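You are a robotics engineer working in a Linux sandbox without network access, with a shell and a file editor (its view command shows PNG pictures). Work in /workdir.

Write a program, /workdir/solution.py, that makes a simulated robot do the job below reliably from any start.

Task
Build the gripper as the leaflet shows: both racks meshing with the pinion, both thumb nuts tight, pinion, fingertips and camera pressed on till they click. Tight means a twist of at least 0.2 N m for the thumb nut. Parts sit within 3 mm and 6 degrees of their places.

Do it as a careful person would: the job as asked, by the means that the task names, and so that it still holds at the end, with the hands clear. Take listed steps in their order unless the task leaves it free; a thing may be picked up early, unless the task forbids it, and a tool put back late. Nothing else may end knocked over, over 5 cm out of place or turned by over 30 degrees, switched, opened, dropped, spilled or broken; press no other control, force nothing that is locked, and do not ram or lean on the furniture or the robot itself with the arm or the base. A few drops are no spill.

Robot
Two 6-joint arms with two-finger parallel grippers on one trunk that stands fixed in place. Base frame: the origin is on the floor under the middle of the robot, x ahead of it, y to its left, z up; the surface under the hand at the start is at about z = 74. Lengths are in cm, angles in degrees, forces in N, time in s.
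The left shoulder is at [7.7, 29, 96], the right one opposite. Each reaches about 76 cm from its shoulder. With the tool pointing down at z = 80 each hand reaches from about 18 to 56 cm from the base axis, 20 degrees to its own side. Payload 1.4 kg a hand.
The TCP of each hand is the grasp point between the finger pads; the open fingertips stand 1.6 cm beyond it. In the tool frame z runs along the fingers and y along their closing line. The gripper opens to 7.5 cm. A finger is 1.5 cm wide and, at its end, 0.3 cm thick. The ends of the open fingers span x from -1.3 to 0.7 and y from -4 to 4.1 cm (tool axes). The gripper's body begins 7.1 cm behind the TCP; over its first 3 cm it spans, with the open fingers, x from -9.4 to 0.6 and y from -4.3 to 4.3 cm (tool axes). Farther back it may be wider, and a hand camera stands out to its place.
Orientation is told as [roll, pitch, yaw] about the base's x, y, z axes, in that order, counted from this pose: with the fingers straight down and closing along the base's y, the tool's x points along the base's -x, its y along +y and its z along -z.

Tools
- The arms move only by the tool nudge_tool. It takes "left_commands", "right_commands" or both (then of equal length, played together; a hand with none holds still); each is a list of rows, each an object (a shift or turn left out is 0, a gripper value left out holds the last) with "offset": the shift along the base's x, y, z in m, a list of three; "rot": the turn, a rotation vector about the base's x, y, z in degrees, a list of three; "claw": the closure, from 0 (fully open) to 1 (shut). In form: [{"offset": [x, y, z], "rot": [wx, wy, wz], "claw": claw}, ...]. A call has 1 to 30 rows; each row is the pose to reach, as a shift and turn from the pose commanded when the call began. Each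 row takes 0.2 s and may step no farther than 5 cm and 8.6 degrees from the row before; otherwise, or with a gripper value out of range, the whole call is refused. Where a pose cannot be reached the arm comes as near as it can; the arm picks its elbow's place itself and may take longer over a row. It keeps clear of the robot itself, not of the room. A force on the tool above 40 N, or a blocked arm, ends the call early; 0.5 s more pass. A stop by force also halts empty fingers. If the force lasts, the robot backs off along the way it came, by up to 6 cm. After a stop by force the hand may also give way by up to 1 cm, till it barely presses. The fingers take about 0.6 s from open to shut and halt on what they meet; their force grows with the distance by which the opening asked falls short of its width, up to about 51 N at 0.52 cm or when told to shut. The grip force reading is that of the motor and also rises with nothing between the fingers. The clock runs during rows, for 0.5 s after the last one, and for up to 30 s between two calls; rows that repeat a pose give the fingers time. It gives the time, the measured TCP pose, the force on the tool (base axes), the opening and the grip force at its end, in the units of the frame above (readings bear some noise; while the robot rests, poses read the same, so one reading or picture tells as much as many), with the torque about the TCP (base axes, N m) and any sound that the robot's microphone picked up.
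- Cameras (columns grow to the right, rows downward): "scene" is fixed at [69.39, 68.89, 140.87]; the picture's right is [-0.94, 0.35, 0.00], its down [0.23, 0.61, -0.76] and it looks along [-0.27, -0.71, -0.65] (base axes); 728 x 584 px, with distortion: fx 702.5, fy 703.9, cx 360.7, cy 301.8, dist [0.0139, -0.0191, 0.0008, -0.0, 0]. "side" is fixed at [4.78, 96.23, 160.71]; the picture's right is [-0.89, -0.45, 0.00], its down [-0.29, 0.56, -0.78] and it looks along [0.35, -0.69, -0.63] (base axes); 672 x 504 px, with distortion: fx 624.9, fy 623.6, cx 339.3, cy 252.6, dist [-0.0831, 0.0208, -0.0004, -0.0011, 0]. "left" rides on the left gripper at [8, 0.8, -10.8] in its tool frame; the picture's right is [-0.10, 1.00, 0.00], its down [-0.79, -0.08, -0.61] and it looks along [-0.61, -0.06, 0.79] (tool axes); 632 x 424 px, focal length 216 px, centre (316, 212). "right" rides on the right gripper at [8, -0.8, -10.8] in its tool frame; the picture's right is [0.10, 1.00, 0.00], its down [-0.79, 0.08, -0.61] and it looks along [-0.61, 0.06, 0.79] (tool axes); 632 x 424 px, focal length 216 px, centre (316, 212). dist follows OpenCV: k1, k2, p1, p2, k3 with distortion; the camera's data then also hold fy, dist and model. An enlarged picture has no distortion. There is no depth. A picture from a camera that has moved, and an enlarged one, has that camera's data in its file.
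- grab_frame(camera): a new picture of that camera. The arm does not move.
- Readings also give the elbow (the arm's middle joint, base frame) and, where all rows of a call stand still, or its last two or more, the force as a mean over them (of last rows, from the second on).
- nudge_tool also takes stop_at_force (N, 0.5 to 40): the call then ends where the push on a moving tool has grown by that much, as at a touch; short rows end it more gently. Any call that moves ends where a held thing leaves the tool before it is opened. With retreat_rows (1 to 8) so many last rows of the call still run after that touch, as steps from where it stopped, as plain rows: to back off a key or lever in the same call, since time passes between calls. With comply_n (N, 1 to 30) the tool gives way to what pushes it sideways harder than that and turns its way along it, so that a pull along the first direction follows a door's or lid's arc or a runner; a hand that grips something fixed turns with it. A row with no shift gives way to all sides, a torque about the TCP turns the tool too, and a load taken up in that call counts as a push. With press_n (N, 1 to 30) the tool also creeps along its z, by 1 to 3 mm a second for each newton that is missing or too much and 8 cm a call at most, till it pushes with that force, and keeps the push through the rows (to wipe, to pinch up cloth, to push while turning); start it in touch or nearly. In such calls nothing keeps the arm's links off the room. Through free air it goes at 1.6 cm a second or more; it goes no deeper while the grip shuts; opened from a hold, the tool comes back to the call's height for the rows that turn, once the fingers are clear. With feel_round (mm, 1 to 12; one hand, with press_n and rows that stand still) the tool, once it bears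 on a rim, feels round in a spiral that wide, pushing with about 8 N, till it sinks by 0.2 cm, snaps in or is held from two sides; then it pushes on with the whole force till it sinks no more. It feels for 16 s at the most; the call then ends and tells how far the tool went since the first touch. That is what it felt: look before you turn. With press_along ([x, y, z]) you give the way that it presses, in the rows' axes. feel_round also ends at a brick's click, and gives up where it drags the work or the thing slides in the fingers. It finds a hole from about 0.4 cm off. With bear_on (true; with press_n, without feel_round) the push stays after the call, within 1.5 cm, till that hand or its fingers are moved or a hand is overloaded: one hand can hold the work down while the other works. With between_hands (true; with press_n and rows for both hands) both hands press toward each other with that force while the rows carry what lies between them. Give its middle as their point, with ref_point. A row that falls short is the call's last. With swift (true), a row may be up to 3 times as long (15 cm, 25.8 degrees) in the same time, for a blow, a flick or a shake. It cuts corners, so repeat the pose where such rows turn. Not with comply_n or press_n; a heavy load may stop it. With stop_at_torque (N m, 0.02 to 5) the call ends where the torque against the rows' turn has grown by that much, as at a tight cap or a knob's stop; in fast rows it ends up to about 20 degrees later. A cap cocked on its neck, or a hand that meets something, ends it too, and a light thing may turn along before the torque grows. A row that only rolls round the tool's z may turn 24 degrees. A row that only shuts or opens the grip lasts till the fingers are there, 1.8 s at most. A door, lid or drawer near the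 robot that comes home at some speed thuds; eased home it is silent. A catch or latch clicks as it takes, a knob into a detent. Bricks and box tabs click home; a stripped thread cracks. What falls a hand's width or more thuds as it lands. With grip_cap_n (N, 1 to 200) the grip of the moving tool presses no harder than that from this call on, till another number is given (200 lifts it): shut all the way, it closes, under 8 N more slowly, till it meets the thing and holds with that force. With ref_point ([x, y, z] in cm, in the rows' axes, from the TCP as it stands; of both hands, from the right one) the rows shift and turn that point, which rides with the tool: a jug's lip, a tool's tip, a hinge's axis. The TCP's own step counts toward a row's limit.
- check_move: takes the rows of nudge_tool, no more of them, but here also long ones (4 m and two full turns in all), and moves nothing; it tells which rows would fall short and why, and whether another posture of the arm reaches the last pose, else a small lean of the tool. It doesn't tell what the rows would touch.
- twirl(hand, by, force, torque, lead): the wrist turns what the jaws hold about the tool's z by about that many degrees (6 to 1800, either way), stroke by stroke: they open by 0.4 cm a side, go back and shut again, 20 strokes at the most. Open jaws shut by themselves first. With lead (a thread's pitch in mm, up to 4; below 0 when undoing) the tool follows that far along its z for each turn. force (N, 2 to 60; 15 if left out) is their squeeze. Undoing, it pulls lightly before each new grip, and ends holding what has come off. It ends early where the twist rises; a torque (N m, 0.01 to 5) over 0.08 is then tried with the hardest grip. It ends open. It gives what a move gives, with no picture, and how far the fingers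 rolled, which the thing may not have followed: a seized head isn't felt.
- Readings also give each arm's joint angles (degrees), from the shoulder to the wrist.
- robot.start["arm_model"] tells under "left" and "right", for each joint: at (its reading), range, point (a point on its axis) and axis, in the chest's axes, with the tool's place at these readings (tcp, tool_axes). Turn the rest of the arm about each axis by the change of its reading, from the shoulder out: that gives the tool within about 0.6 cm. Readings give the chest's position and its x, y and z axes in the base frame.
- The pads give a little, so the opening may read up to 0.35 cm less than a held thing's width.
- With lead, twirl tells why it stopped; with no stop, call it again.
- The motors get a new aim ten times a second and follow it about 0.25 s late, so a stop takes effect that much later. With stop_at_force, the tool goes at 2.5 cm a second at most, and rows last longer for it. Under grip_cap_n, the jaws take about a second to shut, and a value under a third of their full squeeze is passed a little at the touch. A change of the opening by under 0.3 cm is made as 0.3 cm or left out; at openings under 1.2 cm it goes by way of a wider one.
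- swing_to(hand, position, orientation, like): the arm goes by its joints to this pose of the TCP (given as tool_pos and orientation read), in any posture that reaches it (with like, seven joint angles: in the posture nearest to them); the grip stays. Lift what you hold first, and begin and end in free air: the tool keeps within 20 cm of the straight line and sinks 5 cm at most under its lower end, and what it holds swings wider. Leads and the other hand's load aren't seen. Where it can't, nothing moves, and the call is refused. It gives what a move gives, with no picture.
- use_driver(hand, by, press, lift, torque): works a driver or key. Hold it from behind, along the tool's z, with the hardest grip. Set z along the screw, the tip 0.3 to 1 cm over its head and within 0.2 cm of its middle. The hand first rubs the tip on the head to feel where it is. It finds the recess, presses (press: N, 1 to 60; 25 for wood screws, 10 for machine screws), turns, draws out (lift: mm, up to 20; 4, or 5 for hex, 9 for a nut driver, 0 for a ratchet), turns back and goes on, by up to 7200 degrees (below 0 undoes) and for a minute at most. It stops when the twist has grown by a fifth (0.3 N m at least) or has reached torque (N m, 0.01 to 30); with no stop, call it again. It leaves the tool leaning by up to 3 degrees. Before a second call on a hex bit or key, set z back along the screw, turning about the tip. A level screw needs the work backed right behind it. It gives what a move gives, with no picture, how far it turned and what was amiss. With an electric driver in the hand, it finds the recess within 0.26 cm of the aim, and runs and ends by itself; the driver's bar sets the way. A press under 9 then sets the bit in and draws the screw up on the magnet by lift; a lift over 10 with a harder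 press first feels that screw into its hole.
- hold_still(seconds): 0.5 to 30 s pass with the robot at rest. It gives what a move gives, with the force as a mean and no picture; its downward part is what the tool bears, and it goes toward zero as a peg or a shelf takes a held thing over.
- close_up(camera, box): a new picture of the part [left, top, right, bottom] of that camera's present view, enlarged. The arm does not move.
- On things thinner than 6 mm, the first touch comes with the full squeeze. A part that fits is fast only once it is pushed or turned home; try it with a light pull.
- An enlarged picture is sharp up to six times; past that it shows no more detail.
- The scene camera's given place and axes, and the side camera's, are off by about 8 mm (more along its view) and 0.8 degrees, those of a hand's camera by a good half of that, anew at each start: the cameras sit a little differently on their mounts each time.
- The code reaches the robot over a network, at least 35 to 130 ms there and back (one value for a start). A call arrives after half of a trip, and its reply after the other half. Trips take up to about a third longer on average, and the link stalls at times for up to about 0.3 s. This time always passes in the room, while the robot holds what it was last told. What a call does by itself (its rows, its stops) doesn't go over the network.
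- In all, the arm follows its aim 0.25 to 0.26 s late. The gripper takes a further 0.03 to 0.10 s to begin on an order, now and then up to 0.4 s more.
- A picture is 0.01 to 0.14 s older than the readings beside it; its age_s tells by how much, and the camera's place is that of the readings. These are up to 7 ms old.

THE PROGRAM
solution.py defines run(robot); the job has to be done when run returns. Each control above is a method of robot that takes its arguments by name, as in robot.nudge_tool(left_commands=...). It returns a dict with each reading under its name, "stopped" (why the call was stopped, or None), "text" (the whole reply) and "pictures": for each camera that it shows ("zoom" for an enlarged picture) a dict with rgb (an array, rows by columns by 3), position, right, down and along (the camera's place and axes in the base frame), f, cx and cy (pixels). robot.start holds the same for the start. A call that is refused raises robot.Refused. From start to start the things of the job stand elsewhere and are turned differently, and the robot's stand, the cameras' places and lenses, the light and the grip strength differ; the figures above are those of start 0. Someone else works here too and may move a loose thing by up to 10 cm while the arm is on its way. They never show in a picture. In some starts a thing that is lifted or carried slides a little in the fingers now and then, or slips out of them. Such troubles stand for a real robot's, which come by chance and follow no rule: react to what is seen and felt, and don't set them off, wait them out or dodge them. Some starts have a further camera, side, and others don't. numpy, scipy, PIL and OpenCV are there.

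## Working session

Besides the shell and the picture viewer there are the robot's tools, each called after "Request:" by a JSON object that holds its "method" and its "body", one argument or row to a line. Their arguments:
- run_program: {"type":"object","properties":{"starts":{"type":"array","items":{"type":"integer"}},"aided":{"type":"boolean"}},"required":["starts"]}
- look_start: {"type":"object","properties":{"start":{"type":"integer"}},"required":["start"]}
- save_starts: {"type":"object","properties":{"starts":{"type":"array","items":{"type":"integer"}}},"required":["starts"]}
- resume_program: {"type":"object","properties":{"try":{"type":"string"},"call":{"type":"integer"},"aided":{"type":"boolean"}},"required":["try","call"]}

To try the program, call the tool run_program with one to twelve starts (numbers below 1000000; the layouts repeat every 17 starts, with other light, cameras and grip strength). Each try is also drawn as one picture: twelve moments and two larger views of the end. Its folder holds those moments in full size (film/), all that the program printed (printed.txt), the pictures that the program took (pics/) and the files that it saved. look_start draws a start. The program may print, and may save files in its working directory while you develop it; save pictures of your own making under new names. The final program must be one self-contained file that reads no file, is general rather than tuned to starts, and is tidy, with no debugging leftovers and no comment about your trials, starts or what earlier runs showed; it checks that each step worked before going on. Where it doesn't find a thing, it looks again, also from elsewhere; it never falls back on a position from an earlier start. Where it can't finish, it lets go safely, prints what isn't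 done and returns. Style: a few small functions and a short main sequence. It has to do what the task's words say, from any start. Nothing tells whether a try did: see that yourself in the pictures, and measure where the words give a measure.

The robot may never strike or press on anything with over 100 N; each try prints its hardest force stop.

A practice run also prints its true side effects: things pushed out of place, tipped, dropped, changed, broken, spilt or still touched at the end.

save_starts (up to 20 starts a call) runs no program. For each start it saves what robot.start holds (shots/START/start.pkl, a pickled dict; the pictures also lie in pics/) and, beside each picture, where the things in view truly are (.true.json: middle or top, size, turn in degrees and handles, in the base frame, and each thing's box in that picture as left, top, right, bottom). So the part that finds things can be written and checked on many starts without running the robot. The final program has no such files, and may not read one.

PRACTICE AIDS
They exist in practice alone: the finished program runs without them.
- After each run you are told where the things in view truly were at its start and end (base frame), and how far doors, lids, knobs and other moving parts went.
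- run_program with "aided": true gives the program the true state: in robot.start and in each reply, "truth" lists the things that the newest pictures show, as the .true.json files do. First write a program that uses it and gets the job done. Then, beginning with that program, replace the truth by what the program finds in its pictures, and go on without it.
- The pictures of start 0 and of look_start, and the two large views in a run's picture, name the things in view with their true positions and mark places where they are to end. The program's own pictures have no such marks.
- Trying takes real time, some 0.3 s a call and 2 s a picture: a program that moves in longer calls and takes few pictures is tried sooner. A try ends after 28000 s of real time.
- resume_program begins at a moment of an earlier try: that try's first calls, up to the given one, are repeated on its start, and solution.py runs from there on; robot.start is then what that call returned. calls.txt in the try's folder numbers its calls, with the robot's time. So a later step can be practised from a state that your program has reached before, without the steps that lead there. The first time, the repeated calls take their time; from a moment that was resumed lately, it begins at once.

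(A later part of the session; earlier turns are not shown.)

Request:
{"method": "run_program", "body": {
  "starts": [106,114,115,116,117,118,119,120,121,122,124,125]
}}

```text
start 106: the program ran to its end; ended at 2431 s after 1658 calls; force stops 0; side effects: none; picture: runs/049_start106/film.png
truly, at the start (base frame, cm): gripper body middle [41.0, 16.2, 77.8], turned 5.0 degrees; servo middle [46.1, 36.2, 76.2], turned -102.0 degrees; ball bearing middle [33.6, 28.0, 75.5], turned -115.0 degrees; cover plate middle [48.5, -5.4, 75.7], turned -29.0 degrees; gear rack middle [58.9, 11.3, 76.4], turned -71.0 degrees; black spacer middle [58.6, 18.8, 75.1], turned 150.0 degrees; gripper finger middle [29.0, 20.8, 77.0], turned -106.0 degrees; gear rack middle [45.3, 28.5, 76.4], turned -71.0 degrees; black spacer middle [49.7, 43.8, 75.1], turned 62.0 degrees; gripper finger middle [42.0, -18.9, 77.0], turned 40.0 degrees; brass pinion middle [64.0, 23.8, 74.9], turned 134.0 degrees; thumb nut middle [38.0, 8.4, 74.6], turned -108.0 degrees; rubber fingertip middle [52.7, -15.7, 74.7], turned 125.0 degrees; thumb nut middle [61.3, 0.4, 74.6], turned 75.0 degrees; rubber fingertip middle [64.0, -13.8, 74.7], turned -177.0 degrees; wrist camera middle [34.7, -0.6, 74.8], turned 37.0 degrees
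truly, at the end (base frame, cm): gripper body middle [39.5, 19.5, 77.8], turned -14.0 degrees; servo middle [40.6, 20.2, 76.7], turned -14.0 degrees; ball bearing middle [39.7, 20.5, 79.7], turned -125.0 degrees; cover plate middle [39.6, 20.5, 79.8], turned -14.0 degrees; gear rack middle [39.6, 22.3, 79.1], turned -14.0 degrees; black spacer middle [44.7, 19.2, 78.3], turned -9.0 degrees; gripper finger middle [41.5, 19.1, 83.2], turned 168.0 degrees; gear rack middle [39.6, 18.7, 79.1], turned 166.0 degrees; black spacer middle [34.7, 21.7, 78.3], turned -81.0 degrees; gripper finger middle [37.6, 21.9, 83.2], turned -17.0 degrees; brass pinion middle [39.7, 20.5, 79.3], turned -126.0 degrees; thumb nut middle [44.7, 19.2, 80.8], turned -73.0 degrees; rubber fingertip middle [41.7, 20.0, 85.4], turned 168.0 degrees; thumb nut middle [34.7, 21.7, 80.8], turned -81.0 degrees; rubber fingertip middle [37.4, 21.1, 85.4], turned 163.0 degrees; wrist camera middle [38.8, 16.6, 77.4], turned 167.0 degrees
built 15 calls 1658 t 2431.1

start 114: the program ran to its end; ended at 2615 s after 1803 calls; force stops 0; side effects: none; picture: runs/049_start114/film.png
truly, at the start (base frame, cm): gripper body middle [47.0, 14.3, 77.8], turned -103.0 degrees; servo middle [50.1, 3.0, 76.2], turned 3.0 degrees; ball bearing middle [51.3, 26.4, 75.5], turned -129.0 degrees; cover plate middle [43.2, -4.7, 75.7], turned 15.0 degrees; gear rack middle [63.5, 27.2, 76.4], turned -146.0 degrees; black spacer middle [45.6, 26.7, 75.1], turned -96.0 degrees; gripper finger middle [60.4, -16.2, 77.0], turned -115.0 degrees; gear rack middle [52.6, 41.1, 76.4], turned 88.0 degrees; black spacer middle [64.2, 38.0, 75.1], turned -102.0 degrees; gripper finger middle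 [57.0, 9.1, 77.0], turned 75.0 degrees; brass pinion middle [34.8, 35.4, 74.9], turned -8.0 degrees; thumb nut middle [54.3, -4.8, 74.6], turned -159.0 degrees; rubber fingertip middle [29.7, -14.6, 74.7], turned 62.0 degrees; thumb nut middle [38.1, 19.7, 74.6], turned -83.0 degrees; rubber fingertip middle [61.9, -24.5, 74.7], turned -132.0 degrees; wrist camera middle [29.1, 16.7, 74.8], turned 65.0 degrees
truly, at the end (base frame, cm): gripper body middle [46.6, 14.7, 77.8], turned -105.0 degrees; servo middle [47.3, 13.5, 76.7], turned -104.0 degrees; cover plate middle [47.5, 14.4, 79.8], turned -105.0 degrees; gear rack middle [45.7, 14.5, 79.1], turned 75.0 degrees; black spacer middle [46.2, 9.5, 78.3], turned 23.0 degrees; gripper finger middle [48.8, 16.4, 83.2], turned -104.0 degrees; gear rack middle [49.2, 14.4, 79.1], turned -104.0 degrees; black spacer middle [48.9, 19.5, 78.3], turned -130.0 degrees; gripper finger middle [46.0, 12.6, 83.2], turned 75.0 degrees; brass pinion middle [47.5, 14.4, 79.3], turned -37.0 degrees; thumb nut middle [48.9, 19.5, 80.8], turned -157.0 degrees; rubber fingertip middle [46.8, 12.4, 85.4], turned -105.0 degrees; thumb nut middle [46.2, 9.4, 80.8], turned -120.0 degrees; rubber fingertip middle [48.0, 16.6, 85.4], turned 76.0 degrees; wrist camera middle [43.7, 15.5, 77.4], turned 77.0 degrees
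built 15 calls 1803 t 2614.7

start 115: the program ran to its end; ended at 2473 s after 1573 calls; force stops 0; side effects: none; picture: runs/049_start115/film.png
truly, at the start (base frame, cm): gripper body middle [53.5, 33.5, 77.8], turned 110.0 degrees; servo middle [25.5, 25.1, 76.2], turned 70.0 degrees; ball bearing middle [39.8, 21.7, 75.5], turned -77.0 degrees; cover plate middle [47.8, -6.3, 75.7], turned -31.0 degrees; gear rack middle [46.3, 15.4, 76.4], turned -87.0 degrees; black spacer middle [27.5, 40.2, 75.1], turned 74.0 degrees; gripper finger middle [44.5, -21.6, 77.0], turned -172.0 degrees; gear rack middle [31.3, 29.6, 76.4], turned -94.0 degrees; black spacer middle [34.8, 16.1, 75.1], turned -83.0 degrees; gripper finger middle [36.5, -27.0, 77.0], turned 78.0 degrees; brass pinion middle [48.5, 3.6, 74.9], turned 6.0 degrees; thumb nut middle [31.4, 3.9, 74.6], turned -174.0 degrees; rubber fingertip middle [29.2, -23.2, 74.7], turned 151.0 degrees; thumb nut middle [36.1, 8.0, 74.6], turned 99.0 degrees; rubber fingertip middle [25.6, -9.1, 74.7], turned -152.0 degrees; wrist camera middle [22.0, 4.2, 74.8], turned 40.0 degrees
truly, at the end (base frame, cm): gripper body middle [36.5, -33.0, 77.8], turned -8.0 degrees; servo middle [37.6, -32.2, 76.7], turned -8.0 degrees; ball bearing middle [36.6, -32.1, 79.7], turned -89.0 degrees; cover plate middle [36.6, -32.0, 79.8], turned -8.0 degrees; gear rack middle [36.7, -33.8, 79.1], turned 172.0 degrees; black spacer middle [31.5, -31.3, 78.3], turned -69.0 degrees; gripper finger middle [34.5, -30.9, 83.2], turned -10.0 degrees; gear rack middle [36.4, -30.3, 79.1], turned -8.0 degrees; black spacer middle [41.8, -32.8, 78.3], turned -122.0 degrees; gripper finger middle [38.6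, -33.2, 83.2], turned 173.0 degrees; brass pinion middle [36.6, -32.1, 79.3], turned -8.0 degrees; thumb nut middle [41.8, -32.8, 80.8], turned 156.0 degrees; rubber fingertip middle [38.7, -32.4, 85.4], turned -7.0 degrees; thumb nut middle [31.5, -31.3, 80.8], turned -74.0 degrees; rubber fingertip middle [34.3, -31.7, 85.4], turned -10.0 degrees; wrist camera middle [36.1, -36.0, 77.4], turned 173.0 degrees
built 15 calls 1573 t 2472.6

start 116: the program ran to its end; ended at 2432 s after 1696 calls; force stops 0; side effects: none; picture: runs/049_start116/film.png
truly, at the start (base frame, cm): gripper body middle [49.6, 21.1, 77.8], turned -97.0 degrees; servo middle [62.0, 17.7, 76.2], turned 172.0 degrees; ball bearing middle [33.5, 28.4, 75.5], turned -87.0 degrees; cover plate middle [48.7, 8.9, 75.7], turned -1.0 degrees; gear rack middle [58.5, 39.6, 76.4], turned -168.0 degrees; black spacer middle [47.3, 52.2, 75.1], turned 34.0 degrees; gripper finger middle [67.8, -8.8, 77.0], turned 169.0 degrees; gear rack middle [36.3, 43.5, 76.4], turned 22.0 degrees; black spacer middle [36.5, 34.2, 75.1], turned 104.0 degrees; gripper finger middle [55.8, -2.8, 77.0], turned -23.0 degrees; brass pinion middle [41.3, 23.5, 74.9], turned -145.0 degrees; thumb nut middle [32.2, 15.4, 74.6], turned -11.0 degrees; rubber fingertip middle [62.9, 1.7, 74.7], turned -107.0 degrees; thumb nut middle [59.7, 27.3, 74.6], turned -57.0 degrees; rubber fingertip middle [43.6, -15.6, 74.7], turned -32.0 degrees; wrist camera middle [43.1, 47.9, 74.8], turned 57.0 degrees
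truly, at the end (base frame, cm): gripper body middle [37.6, -0.9, 77.8], turned 136.0 degrees; servo middle [36.3, -0.9, 76.7], turned 136.0 degrees; ball bearing middle [37.0, -1.6, 79.7], turned 122.0 degrees; cover plate middle [37.0, -1.6, 79.8], turned -45.0 degrees; gear rack middle [36.0, -3.1, 79.1], turned 135.0 degrees; black spacer middle [40.7, -5.2, 78.3], turned -24.0 degrees; gripper finger middle [37.9, -3.8, 83.2], turned 134.0 degrees; gear rack middle [37.9, -0.1, 79.1], turned -45.0 degrees; black spacer middle [33.3, 2.0, 78.3], turned -41.0 degrees; gripper finger middle [36.0, 0.5, 83.2], turned -45.0 degrees; brass pinion middle [37.0, -1.6, 79.3], turned -179.0 degrees; thumb nut middle [33.3, 2.1, 80.8], turned 143.0 degrees; rubber fingertip middle [38.5, -3.2, 85.4], turned 134.0 degrees; thumb nut middle [40.7, -5.2, 80.8], turned 18.0 degrees; rubber fingertip middle [35.4, -0.1, 85.4], turned -45.0 degrees; wrist camera middle [39.7, 1.3, 77.4], turned -45.0 degrees
built 15 calls 1696 t 2431.6

start 117: the program ran to its end; ended at 1531 s after 689 calls; force stops 0; side effects: none; picture: runs/049_start117/film.png
truly, at the start (base frame, cm): gripper body middle [56.9, 15.0, 77.8], turned 0.0 degrees; servo middle [59.2, 23.8, 76.2], turned -37.0 degrees; ball bearing middle [37.8, 31.1, 75.5], turned -107.0 degrees; cover plate middle [62.1, 3.3, 75.7], turned 14.0 degrees; gear rack middle [34.4, 25.1, 76.4], turned -172.0 degrees; black spacer middle [66.2, 30.3, 75.1], turned -98.0 degrees; gripper finger middle [57.5, -21.2, 77.0], turned 57.0 degrees; gear rack middle [47.8, 25.5, 76.4], turned 27.0 degrees; black spacer middle [35.7, 36.2, 75.1], turned -138.0 degrees; gripper finger middle [56.2, -8.3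, 77.0], turned 98.0 degrees; brass pinion middle [32.8, 6.3, 74.9], turned 44.0 degrees; thumb nut middle [38.4, 13.3, 74.6], turned 24.0 degrees; rubber fingertip middle [43.1, 0.6, 74.7], turned 102.0 degrees; thumb nut middle [48.2, -9.7, 74.6], turned 166.0 degrees; rubber fingertip middle [49.7, -18.2, 74.7], turned 95.0 degrees; wrist camera middle [44.1, 36.3, 74.8], turned 74.0 degrees
truly, at the end (base frame, cm): gripper body middle [36.2, -10.0, 77.8], turned 41.0 degrees; servo middle [36.3, -8.6, 76.7], turned 41.0 degrees; ball bearing middle [37.0, 32.3, 75.5], turned -83.0 degrees; cover plate middle [62.0, 2.8, 75.7], turned 20.0 degrees; gear rack middle [34.4, 25.1, 76.4], turned -172.0 degrees; black spacer middle [66.2, 30.3, 75.1], turned -98.0 degrees; gripper finger middle [57.5, -21.2, 77.0], turned 57.0 degrees; gear rack middle [47.8, 25.5, 76.4], turned 27.0 degrees; black spacer middle [35.7, 36.2, 75.1], turned -138.0 degrees; gripper finger middle [56.2, -8.3, 77.0], turned 98.0 degrees; brass pinion middle [35.5, -9.3, 79.3], turned -94.0 degrees; thumb nut middle [38.4, 13.3, 74.6], turned 24.0 degrees; rubber fingertip middle [43.0, 0.6, 74.7], turned -98.0 degrees; thumb nut middle [48.2, -9.7, 74.6], turned 166.0 degrees; rubber fingertip middle [49.7, -18.2, 74.7], turned 95.0 degrees; wrist camera middle [44.1, 36.3, 74.8], turned 74.0 degrees
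Not done, since the bearing is not to be found: bearing, rack, rack, spacer, spacer, cover, nut, nut, finger, finger, tip, tip, camera
built 2 calls 689 t 1531.2

start 118: the program ran to its end; ended at 2735 s after 1812 calls; force stops 0; side effects: none; picture: runs/049_start118/film.png
truly, at the start (base frame, cm): gripper body middle [39.9, 4.9, 77.8], turned 7.0 degrees; servo middle [52.8, 12.6, 76.2], turned -10.0 degrees; ball bearing middle [21.1, 10.5, 75.5], turned -73.0 degrees; cover plate middle [43.7, -9.4, 75.7], turned -13.0 degrees; gear rack middle [32.1, 29.3, 76.4], turned -52.0 degrees; black spacer middle [48.8, 27.4, 75.1], turned 114.0 degrees; gripper finger middle [37.0, -39.6, 77.0], turned 16.0 degrees; gear rack middle [41.5, 15.8, 76.4], turned -122.0 degrees; black spacer middle [58.3, 35.4, 75.1], turned 132.0 degrees; gripper finger middle [27.6, -4.8, 77.0], turned 115.0 degrees; brass pinion middle [53.2, 6.2, 74.9], turned -73.0 degrees; thumb nut middle [21.5, 16.1, 74.6], turned -28.0 degrees; rubber fingertip middle [28.9, 14.6, 74.7], turned 94.0 degrees; thumb nut middle [34.2, 13.4, 74.6], turned 71.0 degrees; rubber fingertip middle [48.1, -30.7, 74.7], turned 129.0 degrees; wrist camera middle [42.0, 23.7, 74.8], turned -105.0 degrees
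truly, at the end (base frame, cm): gripper body middle [32.1, -18.8, 77.8], turned -20.0 degrees; servo middle [33.3, -18.3, 76.7], turned -20.0 degrees; ball bearing middle [32.4, -17.9, 79.7], turned -158.0 degrees; cover plate middle [32.4, -17.9, 79.8], turned -20.0 degrees; gear rack middle [32.6, -16.2, 79.1], turned -19.0 degrees; gripper finger middle [30.5, -16.5, 83.2], turned -20.0 degrees; gear rack middle [32.1, -19.7, 79.1], turned 160.0 degrees; gripper finger middle [34.0, -19.5, 83.2], turned 161.0 degrees; brass pinion middle [32.4, -17.9, 79.3], turned -155.0 degrees; thumb nut middle [27.5, -16.2, 80.8], turned 96.0 degrees; rubber fingertip middle [30.2, -17.3, 85.4], turned 161.0 degrees; thumb nut middle [37.3, -19.6, 80.8], turned -133.0 degrees; rubber fingertip middle [34.3, -18.7, 85.4], turned -20.0 degrees; wrist camera middle [31.1, -21.6, 77.4], turned 160.0 degrees
built 15 calls 1812 t 2735.1

start 119: the program ran to its end; ended at 2692 s after 1718 calls; force stops 0; side effects: none; picture: runs/049_start119/film.png
truly, at the start (base frame, cm): gripper body middle [48.7, 13.7, 77.8], turned -6.0 degrees; servo middle [28.4, 26.9, 76.2], turned 175.0 degrees; ball bearing middle [43.9, 23.8, 75.5], turned -61.0 degrees; cover plate middle [42.3, -5.3, 75.7], turned 12.0 degrees; gear rack middle [62.2, 8.8, 76.4], turned 173.0 degrees; black spacer middle [62.6, 23.7, 75.1], turned 83.0 degrees; gripper finger middle [44.4, -17.9, 77.0], turned 67.0 degrees; gear rack middle [38.5, 37.7, 76.4], turned 85.0 degrees; black spacer middle [48.1, 28.9, 75.1], turned -94.0 degrees; gripper finger middle [56.6, -5.5, 77.0], turned 88.0 degrees; brass pinion middle [32.0, 0.2, 74.9], turned -159.0 degrees; thumb nut middle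 [34.0, 10.2, 74.6], turned -147.0 degrees; rubber fingertip middle [37.3, -14.3, 74.7], turned -119.0 degrees; thumb nut middle [63.0, -6.6, 74.6], turned 66.0 degrees; rubber fingertip middle [47.9, -31.1, 74.7], turned -46.0 degrees; wrist camera middle [38.3, 20.7, 74.8], turned 76.0 degrees
truly, at the end (base frame, cm): gripper body middle [35.9, -24.3, 77.8], turned -18.0 degrees; servo middle [37.1, -23.7, 76.7], turned -18.0 degrees; ball bearing middle [36.1, -23.4, 79.7], turned -3.0 degrees; cover plate middle [36.1, -23.4, 79.8], turned -18.0 degrees; gear rack middle [35.9, -25.1, 79.1], turned 162.0 degrees; black spacer middle [41.1, -24.9, 78.3], turned 144.0 degrees; gripper finger middle [37.9, -24.9, 83.2], turned 163.0 degrees; gear rack middle [36.2, -21.6, 79.1], turned -17.0 degrees; black spacer middle [31.2, -21.8, 78.3], turned 111.0 degrees; gripper finger middle [34.2, -21.9, 83.2], turned -18.0 degrees; brass pinion middle [36.1, -23.4, 79.3], turned -130.0 degrees; thumb nut middle [31.2, -21.8, 80.8], turned -66.0 degrees; rubber fingertip middle [38.1, -24.1, 85.4], turned -17.0 degrees; thumb nut middle [41.1, -24.9, 80.8], turned 47.0 degrees; rubber fingertip middle [33.9, -22.7, 85.4], turned -18.0 degrees; wrist camera middle [35.0, -27.1, 77.4], turned 162.0 degrees
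built 15 calls 1718 t 2691.8

start 120: the program ran to its end; ended at 2073 s after 1460 calls; force stops 0; side effects: none; picture: runs/049_start120/film.png
truly, at the start (base frame, cm): gripper body middle [42.8, 17.0, 77.8], turned -23.0 degrees; servo middle [57.5, 26.6, 76.2], turned -172.0 degrees; ball bearing middle [39.0, 35.4, 75.5], turned -63.0 degrees; cover plate middle [44.3, 2.2, 75.7], turned 10.0 degrees; gear rack middle [52.0, 33.6, 76.4], turned -144.0 degrees; black spacer middle [31.4, 4.0, 75.1], turned -82.0 degrees; gripper finger middle [50.6, -13.6, 77.0], turned -89.0 degrees; gear rack middle [27.7, 25.5, 76.4], turned -65.0 degrees; black spacer middle [53.9, 45.4, 75.1], turned -179.0 degrees; gripper finger middle [56.6, 11.3, 77.0], turned -57.0 degrees; brass pinion middle [49.5, 42.4, 74.9], turned -126.0 degrees; thumb nut middle [51.6, -8.4, 74.6], turned 66.0 degrees; rubber fingertip middle [40.1, -6.1, 74.7], turned -31.0 degrees; thumb nut middle [32.1, 18.8, 74.6], turned 87.0 degrees; rubber fingertip middle [62.5, -4.7, 74.7], turned -56.0 degrees; wrist camera middle [58.5, 35.1, 74.8], turned 56.0 degrees
truly, at the end (base frame, cm): gripper body middle [42.0, 21.2, 77.8], turned -41.0 degrees; servo middle [43.3, 21.3, 76.7], turned -41.0 degrees; ball bearing middle [42.6, 22.0, 79.7], turned -24.0 degrees; cover plate middle [42.6, 22.0, 79.8], turned -41.0 degrees; gear rack middle [43.4, 23.6, 79.1], turned -40.0 degrees; black spacer middle [46.5, 18.6, 78.3], turned -31.0 degrees; gripper finger middle [41.4, 24.1, 83.2], turned -41.0 degrees; gear rack middle [41.7, 20.4, 79.1], turned 139.0 degrees; black spacer middle [38.7, 25.4, 78.3], turned 69.0 degrees; gripper finger middle [43.6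, 19.9, 83.2], turned 139.0 degrees; brass pinion middle [42.6, 22.0, 79.3], turned -131.0 degrees; thumb nut middle [38.7, 25.4, 80.8], turned -60.0 degrees; rubber fingertip middle [44.1, 20.6, 85.4], turned -41.0 degrees; thumb nut middle [46.6, 18.6, 80.8], turned -117.0 degrees; rubber fingertip middle [40.9, 23.5, 85.4], turned -41.0 degrees; wrist camera middle [40.0, 19.0, 77.4], turned 139.0 degrees
built 15 calls 1460 t 2073.2

start 121: the program ran to its end; ended at 2443 s after 1634 calls; force stops 0; side effects: none; picture: runs/049_start121/film.png
truly, at the start (base frame, cm): gripper body middle [42.4, 6.4, 77.8], turned 95.0 degrees; servo middle [19.2, 18.3, 76.2], turned -134.0 degrees; ball bearing middle [31.4, 20.1, 75.5], turned -87.0 degrees; cover plate middle [37.6, -13.4, 75.7], turned 21.0 degrees; gear rack middle [37.7, 26.6, 76.4], turned -72.0 degrees; black spacer middle [22.4, -8.3, 75.1], turned -41.0 degrees; gripper finger middle [28.2, 4.6, 77.0], turned -169.0 degrees; gear rack middle [27.2, 15.8, 76.4], turned -179.0 degrees; black spacer middle [44.2, 32.2, 75.1], turned -70.0 degrees; gripper finger middle [35.1, -30.2, 77.0], turned 83.0 degrees; brass pinion middle [37.1, 16.9, 74.9], turned 140.0 degrees; thumb nut middle [22.5, 8.3, 74.6], turned 122.0 degrees; rubber fingertip middle [51.4, -12.7, 74.7], turned -119.0 degrees; thumb nut middle [28.3, -1.3, 74.6], turned -4.0 degrees; rubber fingertip middle [17.6, -4.4, 74.7], turned -50.0 degrees; wrist camera middle [50.6, -4.8, 74.8], turned -73.0 degrees
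truly, at the end (base frame, cm): gripper body middle [38.6, 7.0, 77.8], turned -127.0 degrees; servo middle [38.8, 5.7, 76.7], turned -128.0 degrees; ball bearing middle [39.4, 6.5, 79.7], turned 146.0 degrees; cover plate middle [39.4, 6.5, 79.8], turned 53.0 degrees; gear rack middle [40.9, 5.7, 79.1], turned -127.0 degrees; black spacer middle [36.2, 2.3, 78.3], turned -167.0 degrees; gripper finger middle [37.3, 5.3, 83.2], turned 53.0 degrees; gear rack middle [37.8, 7.2, 79.1], turned 53.0 degrees; black spacer middle [42.5, 10.6, 78.3], turned 59.0 degrees; gripper finger middle [41.2, 7.7, 83.2], turned -127.0 degrees; brass pinion middle [39.4, 6.4, 79.3], turned 143.0 degrees; thumb nut middle [42.6, 10.6, 80.8], turned -118.0 degrees; rubber fingertip middle [38.0, 4.8, 85.4], turned 53.0 degrees; thumb nut middle [36.2, 2.3, 80.8], turned 171.0 degrees; rubber fingertip middle [40.6, 8.2, 85.4], turned 54.0 degrees; wrist camera middle [36.3, 8.9, 77.4], turned 52.0 degrees
built 15 calls 1634 t 2443.0

start 122: the program ran to its end; ended at 2306 s after 1565 calls; force stops 0; side effects: none; picture: runs/049_start122/film.png
truly, at the start (base frame, cm): gripper body middle [29.1, -3.1, 77.8], turned -94.0 degrees; servo middle [23.4, 22.1, 76.2], turned -11.0 degrees; ball bearing middle [37.3, 13.3, 75.5], turned -68.0 degrees; cover plate middle [42.1, -6.7, 75.7], turned 34.0 degrees; gear rack middle [42.4, 21.3, 76.4], turned -175.0 degrees; black spacer middle [56.1, 12.2, 75.1], turned 57.0 degrees; gripper finger middle [56.9, -6.6, 77.0], turned -38.0 degrees; gear rack middle [46.6, 4.9, 76.4], turned -59.0 degrees; black spacer middle [39.8, 7.1, 75.1], turned -128.0 degrees; gripper finger middle [23.3, -21.5, 77.0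], turned -14.0 degrees; brass pinion middle [21.3, 4.4, 74.9], turned -50.0 degrees; thumb nut middle [35.4, -23.9, 74.6], turned -3.0 degrees; rubber fingertip middle [55.6, -21.0, 74.7], turned -36.0 degrees; thumb nut middle [22.5, 14.2, 74.6], turned -106.0 degrees; rubber fingertip middle [35.6, -16.3, 74.7], turned -98.0 degrees; wrist camera middle [35.2, 18.9, 74.8], turned 2.0 degrees
truly, at the end (base frame, cm): gripper body middle [32.0, 6.7, 77.8], turned 137.0 degrees; servo middle [30.5, 6.7, 76.7], turned 137.0 degrees; ball bearing middle [31.3, 6.0, 79.7], turned 131.0 degrees; cover plate middle [31.4, 6.0, 79.8], turned -43.0 degrees; gear rack middle [30.4, 4.5, 79.1], turned 137.0 degrees; black spacer middle [35.1, 2.5, 78.3], turned 29.0 degrees; gripper finger middle [30.2, 8.2, 83.2], turned -45.0 degrees; gear rack middle [32.1, 7.6, 79.1], turned -43.0 degrees; black spacer middle [27.5, 9.6, 78.3], turned 65.0 degrees; gripper finger middle [32.3, 3.9, 83.2], turned 137.0 degrees; brass pinion middle [31.3, 6.0, 79.3], turned 24.0 degrees; thumb nut middle [35.1, 2.5, 80.8], turned 92.0 degrees; rubber fingertip middle [32.8, 4.5, 85.4], turned -43.0 degrees; thumb nut middle [27.5, 9.6, 80.8], turned 8.0 degrees; rubber fingertip middle [29.6, 7.6, 85.4], turned 135.0 degrees; wrist camera middle [34.0, 8.9, 77.4], turned -43.0 degrees
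built 15 calls 1565 t 2306.2

start 124: the program ran to its end; ended at 2763 s after 1929 calls; force stops 0; side effects: none; picture: runs/049_start124/film.png
truly, at the start (base frame, cm): gripper body middle [28.7, 16.3, 77.8], turned -86.0 degrees; servo middle [32.5, 47.7, 76.2], turned -83.0 degrees; ball bearing middle [38.0, 27.2, 75.5], turned -87.0 degrees; cover plate middle [56.8, -0.8, 75.7], turned -5.0 degrees; gear rack middle [46.9, 33.5, 76.4], turned 83.0 degrees; black spacer middle [45.8, 10.6, 75.1], turned 36.0 degrees; gripper finger middle [56.9, 9.7, 77.0], turned 92.0 degrees; gear rack middle [45.5, 19.7, 76.4], turned 113.0 degrees; black spacer middle [53.0, 42.5, 75.1], turned -85.0 degrees; gripper finger middle [56.1, -17.1, 77.0], turned -91.0 degrees; brass pinion middle [38.3, 14.6, 74.9], turned -28.0 degrees; thumb nut middle [46.8, -21.6, 74.6], turned 170.0 degrees; rubber fingertip middle [48.3, -14.2, 74.7], turned -67.0 degrees; thumb nut middle [38.5, -4.9, 74.6], turned 93.0 degrees; rubber fingertip middle [45.2, -8.1, 74.7], turned -147.0 degrees; wrist camera middle [63.5, 30.7, 74.8], turned -96.0 degrees
truly, at the end (base frame, cm): gripper body middle [35.0, -14.4, 77.8], turned 13.0 degrees; servo middle [35.8, -13.2, 76.7], turned 13.0 degrees; ball bearing middle [34.8, -13.4, 79.7], turned -145.0 degrees; cover plate middle [34.8, -13.4, 79.8], turned 13.0 degrees; gear rack middle [34.0, -11.9, 79.1], turned 13.0 degrees; black spacer middle [39.9, -12.3, 78.3], turned 34.0 degrees; gripper finger middle [32.4, -13.1, 83.2], turned 11.0 degrees; gear rack middle [35.5, -15.1, 79.1], turned -167.0 degrees; black spacer middle [29.8, -14.5, 78.3], turned 47.0 degrees; gripper finger middle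 [37.0, -13.8, 83.2], turned -167.0 degrees; brass pinion middle [34.8, -13.4, 79.3], turned -77.0 degrees; thumb nut middle [39.9, -12.3, 80.8], turned 62.0 degrees; rubber fingertip middle [32.6, -14.0, 85.4], turned -169.0 degrees; thumb nut middle [29.7, -14.6, 80.8], turned -83.0 degrees; rubber fingertip middle [36.8, -13.0, 85.4], turned 13.0 degrees; wrist camera middle [35.7, -17.3, 77.4], turned -165.0 degrees
built 15 calls 1929 t 2762.9

start 125: the program ran to its end; ended at 2356 s after 1577 calls; force stops 0; side effects: none; picture: runs/049_start125/film.png
truly, at the start (base frame, cm): gripper body middle [30.3, 6.5, 77.8], turned -84.0 degrees; servo middle [53.1, 33.3, 76.2], turned 71.0 degrees; ball bearing middle [38.5, 24.9, 75.5], turned -118.0 degrees; cover plate middle [44.7, -6.8, 75.7], turned 13.0 degrees; gear rack middle [47.5, 19.6, 76.4], turned -37.0 degrees; black spacer middle [50.6, 2.4, 75.1], turned 103.0 degrees; gripper finger middle [60.2, -19.5, 77.0], turned 18.0 degrees; gear rack middle [68.9, 34.1, 76.4], turned -20.0 degrees; black spacer middle [36.3, 16.3, 75.1], turned -167.0 degrees; gripper finger middle [60.6, -1.9, 77.0], turned -30.0 degrees; brass pinion middle [59.9, 17.9, 74.9], turned 100.0 degrees; thumb nut middle [37.4, -17.3, 74.6], turned -134.0 degrees; rubber fingertip middle [27.0, -12.4, 74.7], turned -116.0 degrees; thumb nut middle [64.0, 4.0, 74.6], turned -122.0 degrees; rubber fingertip middle [53.4, 6.5, 74.7], turned 9.0 degrees; wrist camera middle [44.3, 44.6, 74.8], turned 19.0 degrees
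truly, at the end (base frame, cm): gripper body middle [34.9, 8.5, 77.8], turned 12.0 degrees; servo middle [35.7, 9.6, 76.7], turned 12.0 degrees; ball bearing middle [34.7, 9.5, 79.7], turned -104.0 degrees; cover plate middle [34.7, 9.5, 79.8], turned 12.0 degrees; gear rack middle [35.4, 7.8, 79.1], turned -168.0 degrees; black spacer middle [29.7, 8.3, 78.3], turned 76.0 degrees; gripper finger middle [32.3, 9.9, 83.2], turned 12.0 degrees; gear rack middle [33.9, 11.1, 79.1], turned 12.0 degrees; black spacer middle [39.8, 10.5, 78.3], turned 176.0 degrees; gripper finger middle [36.9, 9.1, 83.2], turned -168.0 degrees; brass pinion middle [34.7, 9.4, 79.3], turned 123.0 degrees; thumb nut middle [29.7, 8.3, 80.8], turned -155.0 degrees; rubber fingertip middle [32.4, 9.1, 85.4], turned 12.0 degrees; thumb nut middle [39.8, 10.5, 80.8], turned -86.0 degrees; rubber fingertip middle [36.7, 10.0, 85.4], turned 11.0 degrees; wrist camera middle [35.6, 5.6, 77.4], turned 13.0 degrees
built 15 calls 1577 t 2355.9
```

```bash
cd /workdir && grep -n -A60 "STEP 3" runs/049_start117/log.txt | cut -c1-200; head -60 runs/049_start117/log.txt | cut -c1-200
```

```text
151:STEP 3 call 264 t 460.6 cpu 58
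152-== bearing left 1 w 2.2 at [37. 30. 76.] lean 0 0
153-pick 0.75 9.91 [-0.6 2.5 3.1 -0.0 -0.1 -0.0]
154-pick 0.66 7.63 [-0.5 -0.2 0.5 -0.0 -0.2 -0.0]
155-settled [-0.5 1.1 0.7 0.0 -0.2 0.3]
156-TROUBLE the bearing is not in the hand call 273 t 482.0
157-identify [34.8 23.5 74.8] 2.25 [('bearing', 0.5), ('bearing', 0.3)]
158-identify [34.8 23.5 74.8] 2.25 [('bearing', 0.1), ('bearing', 0.1)]
159-identify [48.8 24.8 74.8] 5.73 [('bearing', 0.1)]
160-identify [48.8 24.8 74.8] 5.73 [('bearing', 0.5), ('bearing', 0.4)]
161-identify [29.  64.5 74.8] 4.5 [('bearing', 0.0)]
162-identify [29.  64.5 74.8] 4.5 [('bearing', 0.4), ('bearing', 0.4)]
163-identify [70.2 13.8 74.8] 6.86 [('bearing', 0.0), ('bearing', 0.0)]
164-identify [70.2 13.8 74.8] 6.86 [('bearing', 0.1), ('bearing', 0.0)]
165-identify [38.4 32.7 74.8] 3.51 [('bearing', 7.0)]
166-== bearing left 1 w 2.2 at [37. 31. 76.] lean 0 0
167-pick 0.77 10.46 [3.7 6.9 3.0 -0.1 0.1 0.0]
168-pick 0.59 6.51 [0.2 1.7 0.6 -0.0 0.0 0.0]
169-settled [0.4 0.0 1.4 -0.5 -0.1 0.2]
170-#316 stopped: stopped in row 4 (left hand): the held thing left the tool; the commanded pose is now the measured one heard: None
171-TROUBLE the left arm was stopped: stopped in row 4 (left hand): the held thing left the tool; the commanded pose is now the measured one call 317 t 588.5
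172-identify [34.2 23.5 74.8] 3.25 [('bearing', 0.3), ('bearing', 0.1)]
173-identify [34.2 23.5 74.8] 3.25 [('bearing', 0.1), ('bearing', 0.1)]
174-identify [48.9 24.8 74.8] 5.74 [('bearing', 0.2), ('bearing', 0.2)]
175-identify [48.9 24.8 74.8] 5.74 [('bearing', 0.4), ('bearing', 0.4)]
176-identify [68.  29.2 74.8] 2.1 [('bearing', 0.2), ('bearing', 0.1)]
177-identify [68.  29.2 74.8] 2.1 []
178-identify [70.  26.5 74.8] 2.0 [('bearing', 0.1), ('bearing', 0.0)]
179-identify [70.  26.5 74.8] 2.0 [('bearing', 0.2), ('bearing', 0.2)]
180-identify [29.1 66.4 74.8] 2.86 [('bearing', 0.1), ('bearing', 0.1)]
181-identify [29.1 66.4 74.8] 2.86 [('bearing', 0.3), ('bearing', 0.3)]
182-identify [56.9 -4.4 74.8] 3.49 [('bearing', 0.2), ('bearing', 0.0)]
183-identify [56.9 -4.4 74.8] 3.49 [('bearing', 0.2), ('bearing', 0.1)]
184-identify [37.5 33.6 74.8] 2.02 [('bearing', 6.8), ('bearing', 0.8)]
185-== bearing left 1 w 2.2 at [36. 32. 75.] lean 0 0
186-pick 0.76 9.99 [7.4 -2.9 3.2 0.1 0.0 0.0]
187-pick 0.57 5.85 [-0.2 -1.6 0.7 -0.0 0.0 -0.0]
188-settled [-0.9 -0.4 0.3 -0.1 0.2 0.2]
189-TROUBLE the bearing is not in the hand call 365 t 700.2
190-identify [37.  24.2 74.8] 2.1 [('bearing', 0.6), ('bearing', 0.5)]
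191-identify [37.  24.2 74.8] 2.1 [('bearing', 0.4), ('bearing', 0.3)]
192-identify [54.5  1.5 74.8] 2.0 [('bearing', 0.1), ('bearing', 0.1)]
193-identify [54.5  1.5 74.8] 2.0 [('bearing', 0.0)]
194-identify [40.5 -5.  74.8] 2.21 [('bearing', 0.2), ('bearing', 0.1)]
195-identify [40.5 -5.  74.8] 2.21 []
196-identify [61.5 -3.2 74.8] 2.54 []
197-identify [61.5 -3.2 74.8] 2.54 [('bearing', 0.0), ('bearing', 0.0)]
198-identify [47.2 23.6 74.8] 2.34 [('bearing', 0.8), ('bearing', 0.5)]
199-identify [47.2 23.6 74.8] 2.34 [('bearing', 0.2), ('bearing', 0.1)]
200-identify [59.3 -3.5 74.8] 6.28 [('bearing', 0.6), ('bearing', 0.1)]
201-identify [59.3 -3.5 74.8] 6.28 [('bearing', 0.1), ('bearing', 0.1)]
202-TROUBLE the bearing is not to be found call 426 t 862.7
203-identify [39.  13.  74.8] 2.0 [('bearing', 0.4), ('bearing', 0.3)]
204-identify [39.  13.  74.8] 2.0 [('bearing', 0.3), ('bearing', 0.2)]
205-identify [57.5 -3.  74.8] 2.5 []
206-identify [57.5 -3.  74.8] 2.5 [('bearing', 0.1), ('bearing', 0.1)]
207-TROUBLE the bearing is not to be found call 465 t 962.0
208-identify [57.2 -3.  74.8] 2.25 [('bearing', 0.2), ('bearing', -0.0)]
209-identify [57.2 -3.  74.8] 2.25 [('bearing', 0.2), ('bearing', 0.1)]
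210-TROUBLE the bearing is not to be found call 494 t 1027.3
211-identify [47.2 23.6 74.8] 2.34 [('bearing', 0.3), ('bearing', 0.3)]
calibrate right 0.79 [15.0 26.5 14.2 1.1 -2.3 0.1]
calibrate right 0.83 [2.7 -0.7 3.5 0.6 -0.6 -0.1]
calibrate right 0.83 [0.9 -1.0 -0.5 -0.0 0.2 0.1]
calibrate right 0.81 [1.3 -0.3 1.5 0.0 -0.0 -0.1]
calibrate right 0.81 [-0.6 0.9 -0.2 -0.0 -0.0 0.1]
calibrate right 0.82 [-0.4 0.9 1.8 -0.2 -0.2 -0.2]
calibrate right 0.83 [0.1 1.8 0.9 -0.1 -0.2 0.1]
calibrate right 0.85 [-0.7 2.4 1.4 0.4 0.0 0.0]
calibrate left 0.86 [-0.6 2.4 -0.0 0.1 0.6 -0.7]
calibrate left 0.88 [4.7 6.1 0.8 -0.1 0.2 -0.1]
calibrate left 0.86 [0.5 4.3 -1.0 0.1 0.3 -0.2]
calibrate left 0.81 [-3.5 -6.0 -0.2 0.0 -0.3 -0.1]
calibrate left 0.82 [-1.5 -6.2 0.8 0.2 0.0 -0.2]
calibrate left 0.85 [1.5 -5.0 2.1 0.2 -0.2 -0.1]
calibrate left 0.75 [5.8 -5.3 4.0 -0.1 -0.1 -0.2]
calibrate left 0.84 [6.2 -1.5 3.0 -0.1 0.1 0.2]
identify [ 56.6 -21.8  74.8] 4.63 [('finger', 15.2), ('finger', 15.2)]
identify [ 48.8 -18.7  74.8] 3.03 [('tip', 5.7), ('tip', 4.2)]
identify [ 48.8 -18.7  74.5] 3.03 [('tip', 5.5), ('tip', 3.3)]
identify [ 59.4 -13.9  74.8] 3.73 []
identify [ 59.4 -13.9  74.8] 3.73 [('tip', 0.2), ('spacer', 0.2)]
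identify [ 47.5 -10.2  74.8] 2.85 [('nut', 5.5), ('nut', 5.4)]
identify [55.6 -8.8 74.8] 4.1 [('finger', 14.8), ('finger', 14.8)]
identify [42.3  0.3 74.8] 3.03 [('tip', 8.0), ('tip', 8.0)]
identify [31.8  5.9 74.8] 3.02 [('pinion', 5.6), ('pinion', 5.6)]
identify [68.6  6.7 74.8] 3.32 [('rack', 1.7), ('rack', 1.7)]
identify [68.6  6.7 74.8] 3.32 [('rack', 1.0), ('servo', 0.5)]
identify [58.  14.8 74.8] 8.72 [('body', 39.0), ('body', 26.1)]
identify [38.  13.  74.8] 2.85 [('nut', 5.5), ('nut', 5.4)]
identify [34.1 24.5 74.8] 5.14 [('rack', 15.7), ('rack', 15.7)]
identify [47.7 25.  74.8] 5.4 [('rack', 14.8), ('rack', 14.4)]
identify [59.5 23.3 74.8] 4.59 [('servo', 10.2), ('servo', 8.8)]
identify [66.  29.5 74.8] 2.62 [('spacer', 3.5)]
identify [37.2 30.7 74.8] 3.25 [('bearing', 7.1), ('nut', 2.2)]
identify [43.6 35.6 74.8] 3.29 [('camera', 7.3), ('camera', 7.3)]
identify [35.7 36.  74.8] 2.79 [('spacer', 3.2)]
== body left 1 w 5.8 at [56. 15. 78.] lean 10 10
pick 0.8 62.75 [0.7 -3.3 0.8 -0.2 -0.0 -0.1]
other way 42.47 54.57
pick 0.79 60.38 [-0.5 -0.8 -0.5 0.1 0.0 -0.1]
other way 39.73 52.5
settled [0.6 -1.2 -0.2 0.1 -0.2 -0.2]
held 0 0.76 0.76 [-0.4 -1.7 -0.7 -0.0 0.0 -0.1] gap -0.02
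held 0 0.59 0.59 [2.2 0.1 3.3 -0.1 5.7 0.1] gap -0.02
put [-5.4 -0.4 1.6 -0.3 1.4 -0.5]
STEP 1 call 114 t 251.9 cpu 46
== servo left 1 w 2.0 at [59. 23. 76.] lean 21 20
pick 0.7 13.07 [0.5 0.1 -1.0 0.1 -0.2 -0.0]
other way 9.03 11.37
pick 0.66 11.62 [-0.3 0.5 -0.2 0.0 0.1 0.1]
other way 7.92 10.11
settled [-0.3 -1.6 -1.9 0.1 0.1 -0.3]
held 0 0.57 0.57 [-0.0 -1.6 -0.5 -0.3 -0.1 0.1] gap -0.12
held 0 0.65 0.65 [-0.1 -0.3 0.1 0.4 0.1 0.4] gap -0.12
body 0.76 [0.0 0.2 2.5 0.2 -0.2 -0.3]
helper 120 70 10 -4.91 -5.58
body 0.78 [0.1 -0.1 0.2 0.0 0.0 -0.0]
side 0.71 [-3.6 2.8 -3.8 -0.2 0.6 0.0]
held 1 0.54 0.54 [1.3 0.2 -1.8 -0.1 0.5 0.2] gap -0.12
line_up 0 beside 1.26 tilt 2.23 gap 2.06
```

```bash
cd /workdir && for f in runs/049_start*/log.txt; do echo $f; grep -A14 "== anyhow" $f | grep "anyhow\|TROUBLE\|^held\|^put" | cut -c1-110 | awk '/== anyhow/{printf "\n  %s %s w%s skew %s", $3,$4,$6,$NF} /anyhow gap/{printf " gap %s %s",$3,$4} /^held/{printf " h%s",$4} /TROUBLE/&&!/purpose/{printf " !%s",$0} /^put/{printf " put"}'; echo; done; grep -h TROUBLE runs/049_start*/log.txt | grep -v purpose | grep -v "bearing is not to be"; echo; wc -l dev/full.txt; grep -v "^[0-9]* [0-9]*  [0-9]*s" dev/full.txt
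```

```text
runs/049_start106/log.txt

  pinion left w2.71 skew 41.96 h0.79 gap 2.55 True h0.78 put
  spacer left w1.4 skew 39.08 h0.78 gap 1.24 True h0.78 put h0.73
  finger left w3.59 skew 26.73 gap 1.21 True h0.08 put
  finger right w4.66 skew 19.51 gap 1.72 True h0.05 put
  tip left w2.94 skew 12.36 gap 2.3 True h0.45 put h0.63 h0.66
  camera left w3.68 skew 35.61 h0.7 gap 3.4 True h0.63 put h0.73
runs/049_start114/log.txt

  servo left w3.12 skew 14.44 gap 1.91 True h0.14 put
  bearing left w2.2 skew 0.71 h0.57 gap 2.07 True h0.64 put h0.56
  rack left w5.35 skew 43.4 gap 1.21 True h0.07 put
  rack left w6.17 skew 36.27 gap 0.86 True h0.04 put
  spacer left w1.4 skew 3.26 h0.77 gap 1.29 True h0.8 put h0.79
  spacer left w1.43 skew 36.77 h0.8 gap 1.21 True h0.86 put
  tip right w2.63 skew 8.51 gap 2.11 True h0.39 put h0.6 h0.62
  tip right w3.21 skew 25.66 h0.57 gap 2.92 True h0.52 put h0.64
runs/049_start115/log.txt

  rack left w4.55 skew 29.69 gap 1.2 True h0.13 put
  nut left w2.49 skew 6.1 h0.63 gap 2.38 True h0.63 put h0.67
  tip right w3.36 skew 42.62 h0.54 gap 3.1 True h0.48 put
runs/049_start116/log.txt

  servo left w2.82 skew 11.23 gap 1.95 True h0.3 put
  rack left w4.62 skew 34.13 gap 1.22 True h0.09 put
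  finger right w4.39 skew 3.19 gap 3.4 True h0.78 put
runs/049_start117/log.txt

  pinion left w2.67 skew 9.48 gap 0.62 True h0.62 put
runs/049_start118/log.txt

  servo left w5.23 skew 42.77 gap 4.04 True h0.52 put
  spacer left w1.41 skew 21.23 h0.77 gap 1.27 True h0.77 put
  spacer left w1.4 skew 13.33 h0.74 gap 1.23 True h0.79 put h0.88
  nut left w2.43 skew 13.96 h0.67 gap 2.35 True h0.66 put h0.75
  tip left w3.21 skew 25.2 h0.46 gap 2.92 True h0.43 put h0.57
runs/049_start119/log.txt

  pinion right w2.7 skew 3.41 h0.67 gap 2.55 True h0.7 put
  bearing left w2.19 skew 35.54 h0.59 gap 2.07 True h0.6 put h0.56
  spacer left w1.4 skew 12.61 h0.81 gap 1.22 True h0.78 put h0.8
  spacer left w1.39 skew 6.28 h0.74 gap 1.22 True h0.74 put !TROUBLE the spacer is not where it was call 650 t 1122.3
  camera left w3.35 skew 28.78 gap 2.11 True h0.13 put !TROUBLE the camera is not where it was call 1605 t 2498.5
runs/049_start120/log.txt

  servo left w5.67 skew 25.68 h0.54 gap 5.5 True h0.54 put
  nut right w2.48 skew 7.83 h0.69 gap 2.37 True h0.69 put h0.64
runs/049_start121/log.txt

  spacer left w1.38 skew 12.56 h0.77 gap 1.25 True h0.78 put
  camera right w3.66 skew 44.44 h0.62 gap 3.25 True h0.59 put h0.57
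runs/049_start122/log.txt

  rack left w6.19 skew 35.92 gap 1.19 True h0.12 put
  nut right w2.46 skew 10.85 h0.54 gap 2.34 True h0.58 put
  camera left w3.66 skew 44.98 h0.58 gap 3.28 True h0.58 put h0.67
runs/049_start124/log.txt

  servo left w4.3 skew 30.39 gap 1.91 True h0.14 put
  rack left w3.67 skew 20.17 gap 1.22 True h0.26 put
  spacer left w1.43 skew 25.59 h0.85 gap 1.22 True h0.85 put
  nut right w2.45 skew 12.59 h0.69 gap 2.31 True h0.72 put h0.69
  nut right w2.5 skew 1.62 h0.64 gap 2.34 True h0.64 put
runs/049_start125/log.txt

  rack left w5.14 skew 37.04 gap 1.18 True h0.09 put
  tip left w2.99 skew 19.71 gap 2.11 True h0.29 put h0.55
TROUBLE the bearing is not in the hand call 273 t 482.0
TROUBLE the left arm was stopped: stopped in row 4 (left hand): the held thing left the tool; the commanded pose is now the measured one call 317 t 588.5
TROUBLE the bearing is not in the hand call 365 t 700.2
TROUBLE the spacer is not where it was call 650 t 1122.3
TROUBLE the right arm was stopped: stopped in row 6 (right hand): the held thing left the tool; the commanded pose is now the measured one call 1043 t 1660.7
TROUBLE the camera is not where it was call 1605 t 2498.5
TROUBLE the tip is not where it was call 1359 t 1996.8
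TROUBLE the spacer is not where it was call 552 t 835.4
TROUBLE the nut is not where it was call 915 t 1319.6

173 dev/full.txt
228 15 cover cost 41 15s
329 15 cover cost 42 23s
```

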